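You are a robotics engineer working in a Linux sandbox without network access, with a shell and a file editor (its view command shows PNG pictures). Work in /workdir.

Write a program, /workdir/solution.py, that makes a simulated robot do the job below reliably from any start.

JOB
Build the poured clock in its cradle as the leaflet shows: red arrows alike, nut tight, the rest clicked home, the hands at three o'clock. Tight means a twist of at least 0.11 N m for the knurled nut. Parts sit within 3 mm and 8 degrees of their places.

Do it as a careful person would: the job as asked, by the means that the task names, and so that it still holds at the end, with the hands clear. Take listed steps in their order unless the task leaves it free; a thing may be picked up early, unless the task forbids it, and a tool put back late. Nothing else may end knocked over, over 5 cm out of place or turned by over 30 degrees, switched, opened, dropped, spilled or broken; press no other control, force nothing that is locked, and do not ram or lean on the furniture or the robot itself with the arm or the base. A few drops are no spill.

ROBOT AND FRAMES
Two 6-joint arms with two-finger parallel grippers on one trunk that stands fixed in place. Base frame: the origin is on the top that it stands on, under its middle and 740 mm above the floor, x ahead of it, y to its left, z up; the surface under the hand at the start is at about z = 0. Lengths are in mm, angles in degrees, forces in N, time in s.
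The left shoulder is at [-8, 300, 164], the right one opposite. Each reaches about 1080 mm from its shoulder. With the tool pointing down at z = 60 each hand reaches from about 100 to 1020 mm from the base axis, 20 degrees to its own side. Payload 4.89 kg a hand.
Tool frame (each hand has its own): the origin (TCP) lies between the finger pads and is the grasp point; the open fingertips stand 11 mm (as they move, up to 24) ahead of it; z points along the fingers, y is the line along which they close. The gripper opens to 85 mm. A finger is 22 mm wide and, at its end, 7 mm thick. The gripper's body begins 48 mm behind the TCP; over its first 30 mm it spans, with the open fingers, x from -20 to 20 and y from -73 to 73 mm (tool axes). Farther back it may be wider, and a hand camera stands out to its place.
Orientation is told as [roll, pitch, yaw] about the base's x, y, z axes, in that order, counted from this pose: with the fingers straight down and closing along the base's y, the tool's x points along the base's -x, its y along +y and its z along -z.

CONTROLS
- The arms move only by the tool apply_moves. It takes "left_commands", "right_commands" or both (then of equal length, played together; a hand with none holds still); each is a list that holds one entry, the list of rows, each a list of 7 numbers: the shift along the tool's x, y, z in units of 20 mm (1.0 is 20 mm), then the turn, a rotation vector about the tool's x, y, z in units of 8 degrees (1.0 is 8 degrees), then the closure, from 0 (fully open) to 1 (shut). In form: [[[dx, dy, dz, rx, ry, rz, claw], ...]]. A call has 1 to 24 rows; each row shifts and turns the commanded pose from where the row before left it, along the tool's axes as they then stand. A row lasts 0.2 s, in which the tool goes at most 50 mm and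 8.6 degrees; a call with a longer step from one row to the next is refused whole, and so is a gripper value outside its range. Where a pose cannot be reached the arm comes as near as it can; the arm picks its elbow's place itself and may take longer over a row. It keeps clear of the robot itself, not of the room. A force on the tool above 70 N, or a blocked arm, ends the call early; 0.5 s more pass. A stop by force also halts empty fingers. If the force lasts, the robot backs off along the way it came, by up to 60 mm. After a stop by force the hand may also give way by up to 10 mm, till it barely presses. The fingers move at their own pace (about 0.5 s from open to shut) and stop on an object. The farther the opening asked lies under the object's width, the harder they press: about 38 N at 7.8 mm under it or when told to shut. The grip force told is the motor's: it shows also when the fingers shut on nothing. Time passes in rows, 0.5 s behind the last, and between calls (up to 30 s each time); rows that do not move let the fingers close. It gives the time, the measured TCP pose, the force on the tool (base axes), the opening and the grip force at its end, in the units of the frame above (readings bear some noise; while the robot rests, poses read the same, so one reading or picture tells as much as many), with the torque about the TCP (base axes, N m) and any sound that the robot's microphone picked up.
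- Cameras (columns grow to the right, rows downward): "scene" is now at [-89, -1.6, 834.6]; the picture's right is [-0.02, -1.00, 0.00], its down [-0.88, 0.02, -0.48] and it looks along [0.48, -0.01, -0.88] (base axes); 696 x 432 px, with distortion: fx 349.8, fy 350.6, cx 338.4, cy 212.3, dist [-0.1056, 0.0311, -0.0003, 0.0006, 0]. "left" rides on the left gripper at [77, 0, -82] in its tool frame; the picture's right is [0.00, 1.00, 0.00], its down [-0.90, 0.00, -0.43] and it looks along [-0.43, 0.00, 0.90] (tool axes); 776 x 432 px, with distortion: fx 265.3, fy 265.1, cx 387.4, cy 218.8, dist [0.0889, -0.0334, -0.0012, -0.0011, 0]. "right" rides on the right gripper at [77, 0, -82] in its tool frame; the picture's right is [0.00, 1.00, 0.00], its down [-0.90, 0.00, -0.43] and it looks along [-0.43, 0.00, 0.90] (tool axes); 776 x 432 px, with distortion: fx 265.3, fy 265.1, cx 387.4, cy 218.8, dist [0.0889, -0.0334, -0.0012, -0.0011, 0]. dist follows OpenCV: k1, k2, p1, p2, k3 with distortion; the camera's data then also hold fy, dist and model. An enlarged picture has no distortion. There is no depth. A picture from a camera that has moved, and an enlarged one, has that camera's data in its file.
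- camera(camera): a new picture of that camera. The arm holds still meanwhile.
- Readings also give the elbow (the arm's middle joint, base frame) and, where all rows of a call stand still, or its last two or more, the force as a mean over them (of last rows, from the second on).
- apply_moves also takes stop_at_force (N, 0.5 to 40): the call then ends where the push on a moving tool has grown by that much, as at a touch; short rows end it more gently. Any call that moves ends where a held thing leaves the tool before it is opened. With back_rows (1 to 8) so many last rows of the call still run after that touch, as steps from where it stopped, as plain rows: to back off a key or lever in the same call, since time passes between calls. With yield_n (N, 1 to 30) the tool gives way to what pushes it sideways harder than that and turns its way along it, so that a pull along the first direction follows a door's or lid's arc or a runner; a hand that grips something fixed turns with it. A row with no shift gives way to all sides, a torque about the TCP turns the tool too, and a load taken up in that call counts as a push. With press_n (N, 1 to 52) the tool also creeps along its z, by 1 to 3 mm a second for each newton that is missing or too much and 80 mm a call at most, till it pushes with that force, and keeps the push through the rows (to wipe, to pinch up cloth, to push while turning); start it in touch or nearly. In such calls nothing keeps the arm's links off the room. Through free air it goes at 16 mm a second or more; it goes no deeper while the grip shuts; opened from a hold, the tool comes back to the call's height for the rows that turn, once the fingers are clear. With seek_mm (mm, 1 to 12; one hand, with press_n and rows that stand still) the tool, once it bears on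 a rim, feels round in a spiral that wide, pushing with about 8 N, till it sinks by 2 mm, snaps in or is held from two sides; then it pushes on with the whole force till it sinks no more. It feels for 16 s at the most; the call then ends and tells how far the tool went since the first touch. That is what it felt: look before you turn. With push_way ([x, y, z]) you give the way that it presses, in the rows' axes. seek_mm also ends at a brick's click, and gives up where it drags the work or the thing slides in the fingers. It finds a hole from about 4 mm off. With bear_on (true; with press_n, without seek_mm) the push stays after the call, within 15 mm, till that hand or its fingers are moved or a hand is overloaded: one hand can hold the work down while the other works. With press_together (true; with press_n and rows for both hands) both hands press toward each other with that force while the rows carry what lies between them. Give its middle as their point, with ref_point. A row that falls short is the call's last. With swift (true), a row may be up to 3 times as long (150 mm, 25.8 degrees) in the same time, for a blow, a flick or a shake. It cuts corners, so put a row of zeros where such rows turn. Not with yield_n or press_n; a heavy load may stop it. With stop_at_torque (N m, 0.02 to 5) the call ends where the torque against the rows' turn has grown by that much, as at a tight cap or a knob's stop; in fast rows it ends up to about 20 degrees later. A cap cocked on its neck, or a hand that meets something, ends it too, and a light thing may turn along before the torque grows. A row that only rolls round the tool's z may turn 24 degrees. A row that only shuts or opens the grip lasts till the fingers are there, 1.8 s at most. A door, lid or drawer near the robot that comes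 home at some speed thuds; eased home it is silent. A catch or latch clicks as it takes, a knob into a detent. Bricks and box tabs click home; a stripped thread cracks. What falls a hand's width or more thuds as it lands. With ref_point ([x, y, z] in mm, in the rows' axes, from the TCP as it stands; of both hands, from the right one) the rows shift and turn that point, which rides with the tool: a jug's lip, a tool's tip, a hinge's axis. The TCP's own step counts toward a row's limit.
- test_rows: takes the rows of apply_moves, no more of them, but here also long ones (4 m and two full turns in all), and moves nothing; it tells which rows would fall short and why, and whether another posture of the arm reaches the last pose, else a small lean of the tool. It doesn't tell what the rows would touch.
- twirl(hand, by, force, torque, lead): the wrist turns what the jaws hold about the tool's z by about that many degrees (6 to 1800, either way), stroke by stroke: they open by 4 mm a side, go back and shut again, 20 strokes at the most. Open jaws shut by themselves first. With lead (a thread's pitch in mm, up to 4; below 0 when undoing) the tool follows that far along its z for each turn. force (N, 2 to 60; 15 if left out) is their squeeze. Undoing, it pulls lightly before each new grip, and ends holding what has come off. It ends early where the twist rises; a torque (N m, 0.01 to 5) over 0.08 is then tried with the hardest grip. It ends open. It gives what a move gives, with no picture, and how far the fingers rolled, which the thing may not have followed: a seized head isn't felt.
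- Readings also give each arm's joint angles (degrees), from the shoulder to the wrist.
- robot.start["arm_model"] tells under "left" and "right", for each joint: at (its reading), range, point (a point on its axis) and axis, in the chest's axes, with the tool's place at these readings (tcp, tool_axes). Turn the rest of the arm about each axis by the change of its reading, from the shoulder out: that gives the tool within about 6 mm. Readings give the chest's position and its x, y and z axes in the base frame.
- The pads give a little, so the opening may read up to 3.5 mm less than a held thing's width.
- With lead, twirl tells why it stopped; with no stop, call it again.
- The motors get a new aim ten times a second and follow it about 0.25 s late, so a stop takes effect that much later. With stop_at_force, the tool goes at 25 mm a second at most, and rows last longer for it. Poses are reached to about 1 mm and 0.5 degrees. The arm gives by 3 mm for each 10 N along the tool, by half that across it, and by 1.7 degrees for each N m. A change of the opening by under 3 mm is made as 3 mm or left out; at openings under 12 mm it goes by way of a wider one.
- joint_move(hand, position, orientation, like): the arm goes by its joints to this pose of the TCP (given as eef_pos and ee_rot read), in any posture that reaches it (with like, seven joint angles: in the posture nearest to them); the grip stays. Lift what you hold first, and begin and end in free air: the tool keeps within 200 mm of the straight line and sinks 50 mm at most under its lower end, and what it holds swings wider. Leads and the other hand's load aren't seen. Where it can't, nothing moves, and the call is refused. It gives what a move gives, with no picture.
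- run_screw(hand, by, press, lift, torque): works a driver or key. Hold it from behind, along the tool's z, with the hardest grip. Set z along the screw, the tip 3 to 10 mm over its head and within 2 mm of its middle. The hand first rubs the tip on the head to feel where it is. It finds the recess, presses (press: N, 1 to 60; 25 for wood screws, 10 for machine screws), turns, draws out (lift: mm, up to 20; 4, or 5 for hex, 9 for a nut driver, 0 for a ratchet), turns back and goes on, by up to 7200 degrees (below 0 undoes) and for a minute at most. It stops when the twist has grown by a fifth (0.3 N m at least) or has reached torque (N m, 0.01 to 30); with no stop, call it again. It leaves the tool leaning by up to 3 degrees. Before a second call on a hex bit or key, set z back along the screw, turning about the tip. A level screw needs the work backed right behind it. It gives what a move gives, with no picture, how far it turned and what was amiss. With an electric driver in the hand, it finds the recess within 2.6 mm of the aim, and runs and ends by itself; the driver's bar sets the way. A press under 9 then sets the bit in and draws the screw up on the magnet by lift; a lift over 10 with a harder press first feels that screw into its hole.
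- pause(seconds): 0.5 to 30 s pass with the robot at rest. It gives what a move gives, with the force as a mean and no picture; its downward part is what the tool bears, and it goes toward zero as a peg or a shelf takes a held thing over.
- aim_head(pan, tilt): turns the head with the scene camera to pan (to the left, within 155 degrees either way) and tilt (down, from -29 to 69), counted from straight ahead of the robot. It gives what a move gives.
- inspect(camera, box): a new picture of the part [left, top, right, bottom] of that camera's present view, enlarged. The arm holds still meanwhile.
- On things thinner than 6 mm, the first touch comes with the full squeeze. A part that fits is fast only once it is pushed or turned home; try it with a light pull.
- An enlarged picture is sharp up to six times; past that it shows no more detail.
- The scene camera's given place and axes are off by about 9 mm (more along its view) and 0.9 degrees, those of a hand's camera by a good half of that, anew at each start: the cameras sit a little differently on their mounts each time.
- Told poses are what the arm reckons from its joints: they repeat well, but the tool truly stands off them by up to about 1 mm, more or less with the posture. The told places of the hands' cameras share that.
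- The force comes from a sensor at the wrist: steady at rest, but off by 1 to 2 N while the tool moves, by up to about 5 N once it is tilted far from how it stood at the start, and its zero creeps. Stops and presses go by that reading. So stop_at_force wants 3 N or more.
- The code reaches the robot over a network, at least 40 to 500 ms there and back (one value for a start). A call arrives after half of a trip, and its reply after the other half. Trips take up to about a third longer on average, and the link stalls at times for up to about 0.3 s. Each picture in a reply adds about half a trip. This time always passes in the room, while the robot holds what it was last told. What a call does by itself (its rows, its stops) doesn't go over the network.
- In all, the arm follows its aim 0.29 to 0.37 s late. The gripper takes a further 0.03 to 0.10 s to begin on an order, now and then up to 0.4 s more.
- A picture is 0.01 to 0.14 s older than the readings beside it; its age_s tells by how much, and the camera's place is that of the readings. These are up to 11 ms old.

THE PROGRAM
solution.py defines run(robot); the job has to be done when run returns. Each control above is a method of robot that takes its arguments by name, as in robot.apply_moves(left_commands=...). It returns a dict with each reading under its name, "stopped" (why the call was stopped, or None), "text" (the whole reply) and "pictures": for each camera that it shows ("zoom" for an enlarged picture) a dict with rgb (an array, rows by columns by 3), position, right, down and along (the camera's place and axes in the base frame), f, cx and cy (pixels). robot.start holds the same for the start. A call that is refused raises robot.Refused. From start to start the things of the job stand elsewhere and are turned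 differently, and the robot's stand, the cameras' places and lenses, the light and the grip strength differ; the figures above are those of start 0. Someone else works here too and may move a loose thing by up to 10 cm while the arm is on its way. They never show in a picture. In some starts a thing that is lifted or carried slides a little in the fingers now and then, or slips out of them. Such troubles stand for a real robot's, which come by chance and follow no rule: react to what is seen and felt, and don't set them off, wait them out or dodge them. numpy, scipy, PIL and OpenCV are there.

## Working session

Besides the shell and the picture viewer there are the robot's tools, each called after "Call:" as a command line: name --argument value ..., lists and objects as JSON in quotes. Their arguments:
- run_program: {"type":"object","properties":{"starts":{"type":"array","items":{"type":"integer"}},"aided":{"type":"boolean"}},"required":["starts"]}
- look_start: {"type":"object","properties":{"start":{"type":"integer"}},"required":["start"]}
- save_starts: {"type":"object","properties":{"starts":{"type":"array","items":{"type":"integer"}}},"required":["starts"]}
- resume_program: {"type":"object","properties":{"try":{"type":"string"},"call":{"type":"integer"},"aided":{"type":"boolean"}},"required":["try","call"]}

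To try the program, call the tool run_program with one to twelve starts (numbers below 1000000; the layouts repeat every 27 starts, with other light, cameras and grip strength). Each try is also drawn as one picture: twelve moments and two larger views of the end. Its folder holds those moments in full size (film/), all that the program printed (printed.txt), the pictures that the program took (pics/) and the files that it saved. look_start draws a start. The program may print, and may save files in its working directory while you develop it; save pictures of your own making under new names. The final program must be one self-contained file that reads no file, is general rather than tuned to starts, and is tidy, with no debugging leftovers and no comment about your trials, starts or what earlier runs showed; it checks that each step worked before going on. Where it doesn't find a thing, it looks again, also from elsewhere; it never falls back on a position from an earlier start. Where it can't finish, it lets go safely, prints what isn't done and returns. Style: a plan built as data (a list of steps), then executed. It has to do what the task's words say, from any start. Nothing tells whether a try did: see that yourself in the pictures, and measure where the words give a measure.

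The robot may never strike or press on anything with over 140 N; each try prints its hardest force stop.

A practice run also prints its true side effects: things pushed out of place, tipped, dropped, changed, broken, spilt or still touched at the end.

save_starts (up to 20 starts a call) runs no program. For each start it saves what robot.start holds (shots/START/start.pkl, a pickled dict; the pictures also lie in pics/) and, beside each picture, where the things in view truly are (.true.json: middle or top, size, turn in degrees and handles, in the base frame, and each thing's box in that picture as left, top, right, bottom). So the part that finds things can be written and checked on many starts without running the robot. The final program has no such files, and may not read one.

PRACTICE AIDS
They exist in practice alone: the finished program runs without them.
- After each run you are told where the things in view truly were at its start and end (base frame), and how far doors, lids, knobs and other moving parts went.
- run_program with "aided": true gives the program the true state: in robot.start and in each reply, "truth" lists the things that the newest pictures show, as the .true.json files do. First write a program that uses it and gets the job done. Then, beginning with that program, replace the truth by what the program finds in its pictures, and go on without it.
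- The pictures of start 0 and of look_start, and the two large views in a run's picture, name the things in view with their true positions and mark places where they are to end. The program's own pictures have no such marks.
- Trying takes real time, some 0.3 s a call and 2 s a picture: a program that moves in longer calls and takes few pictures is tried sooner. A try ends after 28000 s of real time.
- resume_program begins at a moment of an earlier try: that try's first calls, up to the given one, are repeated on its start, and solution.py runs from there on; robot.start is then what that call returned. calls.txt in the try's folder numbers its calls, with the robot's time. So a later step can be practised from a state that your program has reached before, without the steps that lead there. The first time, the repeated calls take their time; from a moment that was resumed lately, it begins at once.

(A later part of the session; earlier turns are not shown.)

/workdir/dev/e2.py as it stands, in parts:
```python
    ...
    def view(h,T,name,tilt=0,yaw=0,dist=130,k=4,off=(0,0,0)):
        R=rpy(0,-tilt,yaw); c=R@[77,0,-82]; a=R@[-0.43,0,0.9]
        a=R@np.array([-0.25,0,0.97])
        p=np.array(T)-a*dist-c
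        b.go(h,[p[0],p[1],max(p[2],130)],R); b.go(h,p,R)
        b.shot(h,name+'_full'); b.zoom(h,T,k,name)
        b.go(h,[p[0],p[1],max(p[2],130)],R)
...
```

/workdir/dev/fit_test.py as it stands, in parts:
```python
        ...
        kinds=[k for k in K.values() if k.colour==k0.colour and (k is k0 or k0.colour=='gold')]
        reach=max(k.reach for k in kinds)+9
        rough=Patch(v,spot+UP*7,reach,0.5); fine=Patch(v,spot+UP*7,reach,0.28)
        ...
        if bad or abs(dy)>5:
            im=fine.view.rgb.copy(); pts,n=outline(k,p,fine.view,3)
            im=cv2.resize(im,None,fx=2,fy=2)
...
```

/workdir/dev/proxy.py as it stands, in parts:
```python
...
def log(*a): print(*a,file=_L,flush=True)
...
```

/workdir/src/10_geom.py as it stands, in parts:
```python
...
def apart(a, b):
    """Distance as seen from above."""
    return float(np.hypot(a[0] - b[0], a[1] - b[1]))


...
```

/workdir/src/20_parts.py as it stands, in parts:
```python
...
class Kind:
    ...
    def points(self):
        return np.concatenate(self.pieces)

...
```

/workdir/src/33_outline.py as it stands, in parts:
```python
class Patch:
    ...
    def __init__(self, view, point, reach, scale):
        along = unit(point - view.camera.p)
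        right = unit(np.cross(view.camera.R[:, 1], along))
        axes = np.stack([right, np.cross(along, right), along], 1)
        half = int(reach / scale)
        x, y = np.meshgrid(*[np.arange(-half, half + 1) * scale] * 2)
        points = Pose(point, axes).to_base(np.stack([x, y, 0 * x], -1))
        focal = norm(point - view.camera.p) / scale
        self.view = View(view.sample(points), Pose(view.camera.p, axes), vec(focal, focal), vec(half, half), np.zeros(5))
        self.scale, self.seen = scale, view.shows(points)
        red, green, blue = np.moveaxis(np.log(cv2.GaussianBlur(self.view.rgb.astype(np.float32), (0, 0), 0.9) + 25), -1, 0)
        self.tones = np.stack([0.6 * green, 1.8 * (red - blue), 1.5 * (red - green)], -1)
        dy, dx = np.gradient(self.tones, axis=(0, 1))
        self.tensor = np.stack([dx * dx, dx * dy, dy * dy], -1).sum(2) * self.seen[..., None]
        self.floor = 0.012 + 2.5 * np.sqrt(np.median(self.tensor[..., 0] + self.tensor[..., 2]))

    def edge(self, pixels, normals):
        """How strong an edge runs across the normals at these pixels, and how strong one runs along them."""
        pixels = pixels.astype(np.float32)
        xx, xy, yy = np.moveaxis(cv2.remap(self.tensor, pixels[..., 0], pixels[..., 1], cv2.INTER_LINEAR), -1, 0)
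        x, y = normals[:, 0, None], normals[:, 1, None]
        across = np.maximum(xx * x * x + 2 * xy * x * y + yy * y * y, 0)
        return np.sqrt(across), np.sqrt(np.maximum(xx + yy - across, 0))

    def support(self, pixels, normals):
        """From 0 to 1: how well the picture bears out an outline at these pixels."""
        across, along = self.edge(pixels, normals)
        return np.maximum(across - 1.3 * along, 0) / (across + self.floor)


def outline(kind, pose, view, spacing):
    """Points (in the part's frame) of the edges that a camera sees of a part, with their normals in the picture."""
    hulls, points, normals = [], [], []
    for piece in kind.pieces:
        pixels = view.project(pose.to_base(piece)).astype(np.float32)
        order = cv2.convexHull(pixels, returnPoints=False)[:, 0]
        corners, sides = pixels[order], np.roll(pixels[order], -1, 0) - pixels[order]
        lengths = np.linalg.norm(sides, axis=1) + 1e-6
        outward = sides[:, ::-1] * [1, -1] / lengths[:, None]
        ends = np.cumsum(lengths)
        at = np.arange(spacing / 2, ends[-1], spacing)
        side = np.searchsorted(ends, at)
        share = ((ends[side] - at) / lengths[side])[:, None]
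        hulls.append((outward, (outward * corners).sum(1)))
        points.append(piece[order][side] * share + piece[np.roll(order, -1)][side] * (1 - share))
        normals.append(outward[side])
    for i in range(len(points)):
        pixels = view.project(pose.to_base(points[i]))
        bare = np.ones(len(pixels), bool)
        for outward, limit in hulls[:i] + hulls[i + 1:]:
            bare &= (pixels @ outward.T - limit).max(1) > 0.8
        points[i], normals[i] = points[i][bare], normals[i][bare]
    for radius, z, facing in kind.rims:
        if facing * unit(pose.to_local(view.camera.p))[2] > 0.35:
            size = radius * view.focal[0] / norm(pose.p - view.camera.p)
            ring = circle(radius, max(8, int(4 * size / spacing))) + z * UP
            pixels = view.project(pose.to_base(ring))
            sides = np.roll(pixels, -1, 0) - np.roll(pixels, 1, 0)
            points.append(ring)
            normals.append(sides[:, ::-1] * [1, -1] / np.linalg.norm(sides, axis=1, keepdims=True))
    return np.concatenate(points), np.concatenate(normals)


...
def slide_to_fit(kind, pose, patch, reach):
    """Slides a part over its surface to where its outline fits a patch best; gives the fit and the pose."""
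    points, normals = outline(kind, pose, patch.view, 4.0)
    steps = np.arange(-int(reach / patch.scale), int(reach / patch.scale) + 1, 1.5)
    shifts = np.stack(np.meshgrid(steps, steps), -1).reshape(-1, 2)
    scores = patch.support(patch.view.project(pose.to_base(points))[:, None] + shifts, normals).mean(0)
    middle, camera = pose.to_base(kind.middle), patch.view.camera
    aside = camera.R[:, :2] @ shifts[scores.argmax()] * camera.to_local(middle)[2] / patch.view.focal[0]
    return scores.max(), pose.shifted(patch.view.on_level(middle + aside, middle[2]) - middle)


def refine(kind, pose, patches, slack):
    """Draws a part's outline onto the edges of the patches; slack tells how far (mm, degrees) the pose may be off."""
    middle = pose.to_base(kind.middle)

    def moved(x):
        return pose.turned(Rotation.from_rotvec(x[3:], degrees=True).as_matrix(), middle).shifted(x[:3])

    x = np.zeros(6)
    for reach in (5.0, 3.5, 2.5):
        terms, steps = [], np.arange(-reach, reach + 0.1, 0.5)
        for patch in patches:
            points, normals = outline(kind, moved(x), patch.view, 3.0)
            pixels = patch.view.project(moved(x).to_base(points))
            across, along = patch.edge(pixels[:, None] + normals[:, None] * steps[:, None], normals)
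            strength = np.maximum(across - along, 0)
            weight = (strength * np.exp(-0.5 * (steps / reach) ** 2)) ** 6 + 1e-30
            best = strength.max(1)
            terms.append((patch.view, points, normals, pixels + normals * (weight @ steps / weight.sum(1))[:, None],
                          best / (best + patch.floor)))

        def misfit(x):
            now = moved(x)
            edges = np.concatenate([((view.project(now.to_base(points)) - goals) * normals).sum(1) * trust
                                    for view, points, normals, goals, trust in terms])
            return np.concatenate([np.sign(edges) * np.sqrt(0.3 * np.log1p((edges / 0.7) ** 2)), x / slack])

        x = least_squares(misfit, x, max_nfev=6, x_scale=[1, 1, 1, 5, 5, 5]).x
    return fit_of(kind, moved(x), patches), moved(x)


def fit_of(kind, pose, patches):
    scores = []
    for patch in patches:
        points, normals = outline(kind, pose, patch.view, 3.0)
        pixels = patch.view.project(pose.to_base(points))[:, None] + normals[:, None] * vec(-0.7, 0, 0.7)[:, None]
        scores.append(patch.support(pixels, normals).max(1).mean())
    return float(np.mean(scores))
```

View /workdir/tmp/a.png

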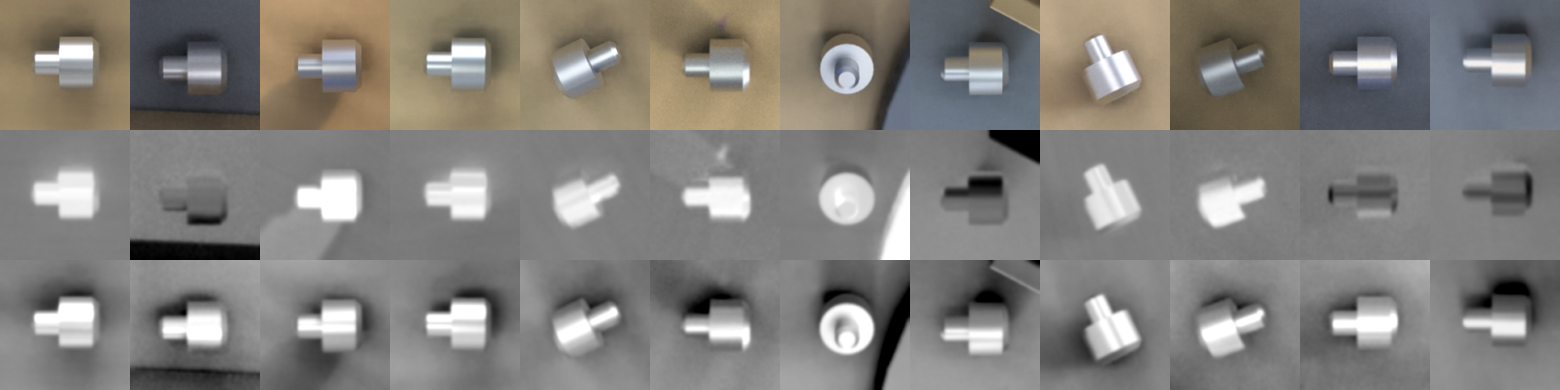

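```bash
cd /workdir; python3 - <<'E'
s=open('src/33_outline.py').read()
a=s.index("        red, green, blue = np.moveaxis"); b=s.index("def outline(")
s=s[:a]+'''        red, green, blue = np.moveaxis(np.log(cv2.GaussianBlur(self.view.rgb.astype(np.float32), (0, 0), 0.9) + 25), -1, 0)
        tones = np.stack([0.3 * (green + blue), 1.5 * (red - blue), 1.5 * (red - green)], -1)
        dy, dx = np.gradient(tones, axis=(0, 1))
        self.tensor = np.stack([dx * dx, dx * dy, dy * dy], -1).sum(2) * self.seen[..., None]
        self.floor = 0.012 + 2.5 * np.sqrt(np.median(self.tensor[..., 0] + self.tensor[..., 2]))
        self.figure = self.unlike_ground(tones, np.hypot(x, y) / reach)

    @staticmethod
    def unlike_ground(tones, radius):
        """From 0 to 1: how much each pixel differs from the colours round the patch's rim, shade apart."""
        ground = tones[radius > 0.85]
        change = tones[:, :, None] - ground[::len(ground) // 80]
        change[..., 0] = np.maximum(change[..., 0], 0) + np.maximum(-change[..., 0] - 0.4, 0)
        distance = np.sqrt(np.partition(np.einsum("...i,...i", change, change), 3, axis=-1)[..., 3])
        return np.clip(distance / max(0.8 * np.percentile(distance[radius < 0.6], 85), 0.08), 0, 1).astype(np.float32)

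    @staticmethod
    def at(image, pixels):
        pixels = pixels.astype(np.float32)
        return cv2.remap(image, pixels[..., 0], pixels[..., 1], cv2.INTER_LINEAR)

    def edge(self, pixels, normals):
        """How strong an edge runs across the normals at these pixels."""
        xx, xy, yy = np.moveaxis(self.at(self.tensor, pixels), -1, 0)
        x, y = normals[:, 0, None], normals[:, 1, None]
        across = np.maximum(xx * x * x + 2 * xy * x * y + yy * y * y, 0)
        return np.maximum(np.sqrt(across) - 1.2 * np.sqrt(np.maximum(xx + yy - across, 0)), 0)

    def contrast(self, pixels, normals):
        """From -1 to 1: whether the figure lies inside these pixels and the ground outside."""
        step = normals[:, None] * (0.35 / self.scale + 1.5)
        return self.at(self.figure, pixels - step) - self.at(self.figure, pixels + step)

    def support(self, pixels, normals, outer):
        """Up to 1: how well the picture bears out an edge at these pixels."""
        edge = self.edge(pixels, normals)
        edge = edge / (edge + self.floor)
        return np.where(outer[:, None], 0.6 * edge + 0.4 * self.contrast(pixels, normals), edge)


'''+s[b:]
s=s.replace('''        points[i], normals[i] = points[i][bare], normals[i][bare]
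''','''        points[i], normals[i] = points[i][bare], normals[i][bare]
    outer = sum(map(len, points))
''')
s=s.replace("    return np.concatenate(points), np.concatenate(normals)","    return np.concatenate(points), np.concatenate(normals), np.arange(sum(map(len, points))) < outer")
s=s.replace('''    """Points (in the part's frame) of the edges that a camera sees of a part, with their normals in the picture."""''','''    """The edges that a camera sees of a part: points in its frame, normals in the picture, which are its outline."""''')
s=s.replace("points, normals = outline(","points, normals, outer = outline(")
s=s.replace("+ shifts, normals).mean(0)","+ shifts, normals, outer).mean(0)")
s=s.replace("patch.support(pixels, normals).max","patch.support(pixels, normals, outer).max")
s=s.replace('''            across, along = patch.edge(pixels[:, None] + normals[:, None] * steps[:, None], normals)
            strength = np.maximum(across - along, 0)
''','''            across = pixels[:, None] + normals[:, None] * steps[:, None]
            strength = patch.edge(across, normals)
            strength[outer] *= np.clip(patch.contrast(across, normals)[outer], 0, 1) + 0.1
''')
open('src/33_outline.py','w').write(s)
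s=open('dev/fit_test.py').read()
s=s.replace("pts,n=outline","pts,n,_=outline").replace("for k in kinds)+9","for k in kinds)+11")
open('dev/fit_test.py','w').write(s)
E
python3 dev/fit_test.py
```

```text
small hour m 92 score 0.41 0.6 2nd 0.47 mean [-0.02 -0.02 -0.6   0.03  0.7   0.13] sd [ 0.63  0.78  0.63  0.3  18.45]
large hour m 46 score 0.72 0.85 2nd 0.79 mean [-0.11 -0.    0.01  0.44 -1.95  0.17] sd [ 0.57  0.61  1.03  0.37 13.08]
knurled nut 12 score 0.83 0.87 2nd 0.77 mean [ 0.15  0.2  -0.04  0.23  0.    0.18] sd [0.4  0.43 0.03 0.13 0.  ]
dial washer 12 score 0.72 0.82 2nd 0.76 mean [ 0.53  0.3  -0.92 -0.75  0.    0.16] sd [0.5  0.35 0.81 1.31 0.  ]
centre cap 3 score 0.92 0.93 2nd 0.88 mean [0.34 0.09 0.05 0.31 0.   0.17] sd [0.43 0.1  0.   0.01 0.  ]
corner cap 2 score 0.81 0.88 2nd 0.56 mean [0.66 0.04 0.04 0.37 0.   0.17] sd [0.9  0.17 0.06 0.08 0.  ]
short hour h 7 score 0.43 0.61 2nd 0.0 mean [0.05 0.   0.49 0.93 0.1  0.5 ] sd [0.31 0.31 0.05 0.33 0.6 ]
long minute  3 score 0.52 0.73 2nd 0.0 mean [0.1  0.04 0.42 1.42 0.89 0.74] sd [0.31 0.23 0.09 0.26 0.04]
clock moveme 12 score 0.5 0.63 2nd 0.0 mean [-0.16 -0.45 -0.57  2.11  0.12  0.67] sd [0.85 0.85 0.22 0.86 0.38]
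31
```

View /workdir/tmp/a.png

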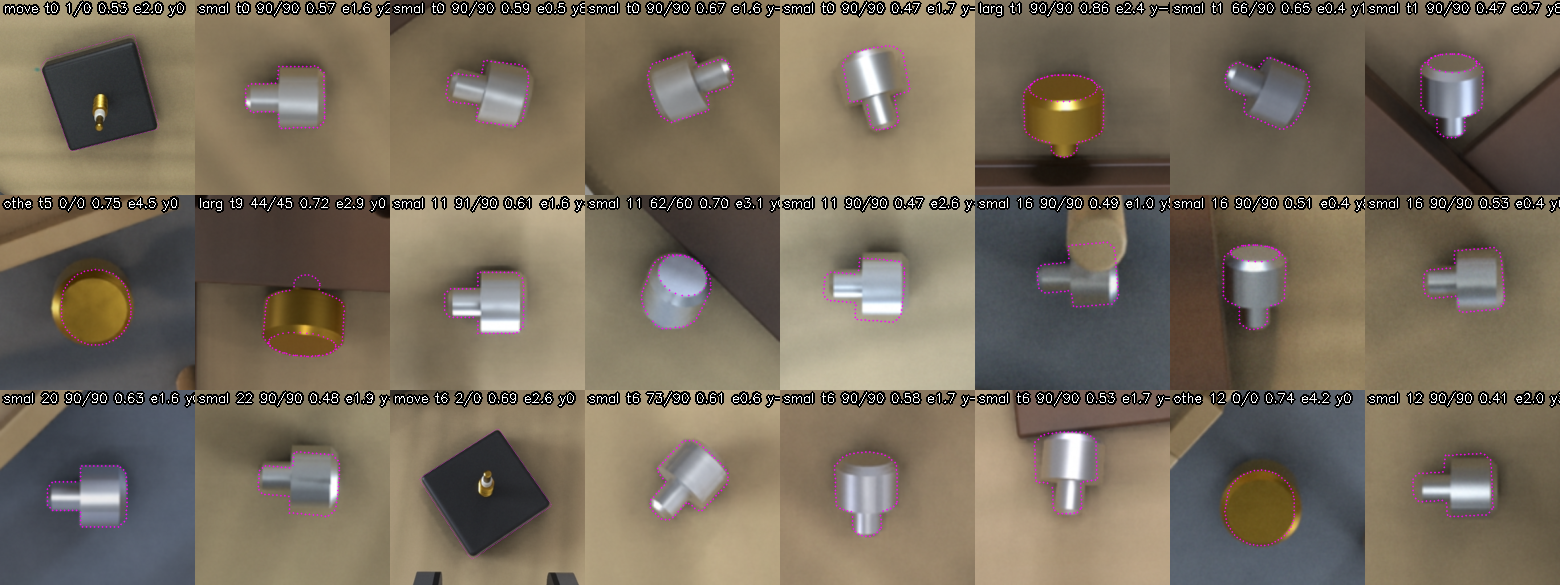

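```bash
cd /workdir && ls src dev runs && wc -l src/*
```

```text
dev:
build.sh
data.py
e1.py
e10.py
e11.py
e2.py
e3.py
e4.py
e5.py
e6.py
e7.py
e8.py
e9.py
fit_test.py
lg.sh
lib0.py
mont.py
proxy.py
snaps.py
vis0.py
x0.py

runs:
003_start0
004_start0
005_start0
006_start0
006_start1
007_start2
007_start3
007_start4
007_start5
007_start6
007_start7
008_start0
008_start1
008_start3
009_start2
010_start0
010_start1
010_start11
010_start12
010_start16
010_start17
010_start20
010_start22
010_start3
010_start5
010_start6
010_start9
011_start0
011_start1
011_start11
011_start16
011_start20
011_start22
011_start5
011_start9
012_start0
013_start0
014_start0
015_start0
016_start0
017_start0

src:
00_head.py
05_const.py
10_geom.py
15_arm.py
20_parts.py
30_view.py
32_fit.py
33_outline.py
34_find.py
40_rig.py
   24 src/00_head.py
   14 src/05_const.py
  113 src/10_geom.py
   59 src/15_arm.py
   65 src/20_parts.py
   66 src/30_view.py
   73 src/32_fit.py
  153 src/33_outline.py
   97 src/34_find.py
  158 src/40_rig.py
  822 total
```

```bash
cd /workdir && cat src/00_head.py src/05_const.py src/10_geom.py src/15_arm.py src/20_parts.py
```

```text
"""Builds the poured clock in its cradle with two arms and their hand cameras.

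Lengths are in mm, angles in degrees, forces in N; positions are in the base frame unless told otherwise.
"""
import re
from dataclasses import dataclass, field, replace
from functools import lru_cache
from itertools import product

import cv2
import numpy as np
from scipy.optimize import least_squares
from scipy.spatial.transform import Rotation

HANDS = ("left", "right")
OTHER = {"left": "right", "right": "left"}
SIDE = {"left": 1.0, "right": -1.0}
UP = np.array([0.0, 0.0, 1.0])


class Trouble(Exception):
    """Something did not work; the step may be tried again."""


FULL_GAP = 85.2
TRAVEL_HEIGHT = 145.0

RACK_TOP = 14.0
RACK_HOLE_RADIUS = 3.8
RACK_HOLES = np.array([(x, y, 0.0) for x in (-40, 0, 40) for y in (-60, -20, 20, 60)])


PEG = 7.0
FACE_RADIUS, FACE_THICKNESS, FACE_TOP = 100.0, 9.0, 69.0
RING_RADIUS, SOCKET_RADIUS = 5.7, 3.2
SOCKETS = 80.0 * np.array([(np.cos(a), -np.sin(a), 0.0) for a in np.radians(np.arange(0, 360, 30))])


# ---------------------------------------------------------------- geometry

def vec(*values):
    return np.array(values, float)


def norm(v):
    return float(np.linalg.norm(v))


def unit(v):
    return np.asarray(v, float) / np.linalg.norm(v)


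def at_height(p, z):
    return vec(p[0], p[1], z)


def apart(a, b):
    """Distance as seen from above."""
    return float(np.hypot(a[0] - b[0], a[1] - b[1]))


def heading(angle):
    return vec(np.cos(np.radians(angle)), np.sin(np.radians(angle)), 0.0)


def bearing(v):
    return float(np.degrees(np.arctan2(v[1], v[0])))


def wrap(angle, period=360.0):
    return (angle + period / 2) % period - period / 2


def turn(axis, angle):
    return Rotation.from_rotvec(unit(axis) * np.radians(angle)).as_matrix()


def turn_between(a, b):
    """The rotation vector (degrees, in the axes of a) that takes frame a to frame b."""
    return Rotation.from_matrix(a.T @ b).as_rotvec(degrees=True)


def angle_about(axis, a, b):
    a, b = a - axis * (a @ axis), b - axis * (b @ axis)
    return float(np.degrees(np.arctan2(np.cross(a, b) @ axis, a @ b)))


def lean_of(axis):
    """Angle between a direction and straight up."""
    return float(np.degrees(np.arccos(np.clip(axis[2], -1, 1))))


def tool_down(yaw):
    """Tool axes with the fingers straight down and the hand camera looking towards yaw."""
    return turn(UP, yaw) @ np.diag([-1.0, 1.0, -1.0])


def tool_axes(yaw, pitch=0.0):
    """As tool_down, with the gripper's body leaning towards yaw by pitch (away from it if negative)."""
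    return turn(heading(yaw + 90), pitch) @ tool_down(yaw)


def lean_and_yaw(axes):
    """Splits tool axes into a rotation vector that leans the tool and the yaw before leaning."""
    back = -axes[:, 2]
    lean = unit(np.cross(UP, back) + 1e-9 * heading(0)) * lean_of(back)
    return lean, bearing(-Rotation.from_rotvec(-lean, degrees=True).apply(axes[:, 0]))


@dataclass
class Pose:
    p: np.ndarray
    R: np.ndarray

    def to_base(self, local):
        return np.asarray(local, float) @ self.R.T + self.p

    def to_local(self, points):
        return (np.asarray(points, float) - self.p) @ self.R

    def shifted(self, shift):
        return Pose(self.p + shift, self.R)

    def turned(self, rotation, about):
        return Pose(about + rotation @ (self.p - about), rotation @ self.R)

    @property
    def yaw(self):
        return bearing(self.R[:, 0])


def flat_pose(centre, yaw):
    return Pose(np.asarray(centre, float), turn(UP, yaw))


def holding(local, point, axes):
    """The tool pose with these axes that puts a point of the tool on a point of the room."""
    return Pose(point - axes @ local, axes)


def between(start, end, share):
    change = Rotation.from_rotvec(turn_between(start.R, end.R) * share, degrees=True)
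    return Pose(start.p + (end.p - start.p) * share, start.R @ change.as_matrix())


def nearest_on(path, pose):
    """The pose on a path's last stretches that lies nearest to a pose."""
    poses = [between(a, b, share) for a, b in zip(path[-4:], path[-4:][1:]) for share in np.linspace(0, 1, 41)]
    return min(poses, key=lambda on: norm(on.p - pose.p) + norm(turn_between(on.R, pose.R)))


# ---------------------------------------------------------------- arms

class Arm:
    """Kinematics of one arm, in the posture family that it starts in."""

    JOINTS = [0, 1, 3, 4, 5, 6]

    def __init__(self, model, chest):
        self.zero = np.array(model["at"])[self.JOINTS]
        self.range = np.array(model["range"])[self.JOINTS]
        self.points = chest.to_base(np.array(model["point"])[self.JOINTS])
        self.axes = np.array([unit(a) for a in np.array(model["axis"])[self.JOINTS] @ chest.R.T])
        self.tool = Pose(chest.to_base(model["tcp"]), chest.R @ np.array(model["tool_axes"]).T)
        self.base = self.points[0]
        a6, a7 = self.axes[4], self.axes[5]
        along = np.linalg.lstsq(np.stack([a6, -a7], 1), self.points[5] - self.points[4], rcond=None)[0][0]
        self.wrist = self.points[4] + along * a6
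        self.wrist_in_tool = self.tool.to_local(self.wrist)
        self.wrist_offset = along
        self.flip = np.sign(np.cross(self.axes[3], a7) @ a6)

    def solve(self, pose):
        """Joint angles for a tool pose, or None where it is out of reach."""
        a1, a2, a4, a5, a6, a7 = self.axes
        wrist = pose.to_base(self.wrist_in_tool)
        reach, offset = apart(wrist, self.base), (self.wrist - self.base) @ a2
        if reach < abs(offset) + 5:
            return None
        ahead = np.cross(a2, UP)
        now = np.arcsin(offset / reach) - np.arcsin(offset / apart(self.wrist, self.base))
        swing = bearing(wrist - self.base) - bearing(self.wrist - self.base) - np.degrees(now) * np.cross(ahead, a2)[2]
        undo = turn(UP, -swing)
        wrist = self.base + undo @ (wrist - self.base)
        spin = undo @ pose.R @ self.tool.R.T
        cross = np.cross(a5, spin @ a7)
        if norm(cross) < 0.15:
            return None
        new6 = self.flip * unit(cross)
        flat = lambda v: v - a2 * (v @ a2)
        upper, fore = flat(self.points[2] - self.points[1]), flat(self.points[4] - self.points[2])
        goal = flat(wrist - self.wrist_offset * new6 - self.points[1])
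        cosine = (goal @ goal - upper @ upper - fore @ fore) / (2 * norm(upper) * norm(fore))
        if abs(cosine) > 0.995:
            return None
        bend = np.degrees(np.arccos(cosine)) - angle_about(a4, upper, fore)
        lift = angle_about(a2, upper + turn(a4, bend) @ fore, goal)
        pitch = angle_about(a2, a6, new6)
        tip = angle_about(new6, turn(a2, pitch) @ a7, spin @ a7)
        roll = angle_about(spin @ a7, new6, spin @ a6)
        change = vec(swing * a1[2], lift, bend, (pitch - lift - bend) * (a5 @ a2), tip, roll)
        middle = self.range.mean(1)
        return middle + wrap(self.zero + change - middle)

    def room(self, pose):
        """Degrees left to the nearest joint limit; negative where the pose cannot be taken."""
        q = self.solve(pose)
        return -1.0 if q is None else float(np.minimum(q - self.range[:, 0], self.range[:, 1] - q).min())


# ---------------------------------------------------------------- the parts

def circle(radius, count=36):
    angles = np.linspace(0, 2 * np.pi, count, endpoint=False)
    return radius * np.stack([np.cos(angles), np.sin(angles), np.zeros(count)], 1)


def lathe(*profile):
    return np.concatenate([circle(radius) + z * UP for radius, z in profile])


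def slab(top, *edge):
    return np.array([(x, side * y, z) for x, y in edge for side in (-1, 1) for z in (0, top)], float)


@dataclass(eq=False)
class Kind:
    """A kind of part, upright as in the clock: convex pieces, and round edges as (radius, height, side they face)."""

    name: str
    colour: str
    pieces: list
    rims: list
    width: float
    height: float
    tilts: tuple
    symmetry: int = 0
    count: int = 1

    @property
    def points(self):
        return np.concatenate(self.pieces)

    @property
    def middle(self):
        return (self.points.min(0) + self.points.max(0)) / 2

    @property
    def reach(self):
        return float(np.linalg.norm(self.points - self.middle, axis=1).max())


def marker(name, colour, radius, tilts, count):
    pieces = [lathe((radius, 0), (radius, 8.1), (radius - 1.4, 9.5)), lathe((3, 0), (3, -6), (2, -PEG))]
    rims = [(radius - 1.4, 9.5, 1), (radius, 0, -1), (2.5, 0.5 - PEG, -1)]
    return Kind(name, colour, pieces, rims, 2 * radius, 9.5, tilts, count=count)


def pointer(name, hole, tail, *blade):
    pieces = [lathe((8, 0), (8, 6.5)), slab(2, *blade), slab(2, (-18, tail), (0, tail))]
    return Kind(name, "white", pieces, [(8, 6.5, 1), (hole, 6.5, 1)], 16, 6.5, (0,), symmetry=1)


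SMALL = marker("small marker", "silver", 6.5, (90, 0, 180, 60), 8)
LARGE = marker("large marker", "gold", 9.0, (0, 90, 180, 45), 4)
NUT = Kind("nut", "gold", [lathe((9.8, 0), (9.8, 8))], [(4.2, 8, 1), (4.2, 0, -1)], 20, 8, (0, 90))
WASHER = Kind("washer", "silver", [lathe((12, 0), (12, 3))], [(4.2, 3, 1), (12, 3, 1)], 24, 3, (0, 22, 38))
CAP = Kind("cap", "gold", [lathe((6, 0), (6, 6), (5.5, 7.6), (4.2, 8.9), (2.2, 9.7), (0.1, 10))], [(1.8, 0, -1)], 12, 10, (0, 90))
HOUR_HAND = pointer("hour hand", 2.8, 4.0, (0, 3.3), (35, 7.5), (50, 0.6))
MINUTE_HAND = pointer("minute hand", 1.8, 3.6, (0, 3.2), (50, 5.5), (70, 0.8))
MOVEMENT = Kind("movement", "black", [slab(16, (-28, 27), (-27, 28), (27, 28), (28, 27)), lathe((3.9, 16), (3.9, 38)),
                                      lathe((2.6, 38), (2.6, 45)), lathe((1.7, 45), (1.7, 56.5))], [], 56, 16, (0,), symmetry=4)
STRANGER = Kind("other kit's cap", "gold", [lathe((8, 0), (8, 7), (7.3, 9), (5.6, 10.6), (3, 11.6), (0.1, 12))], [], 16, 12, (0,))
```

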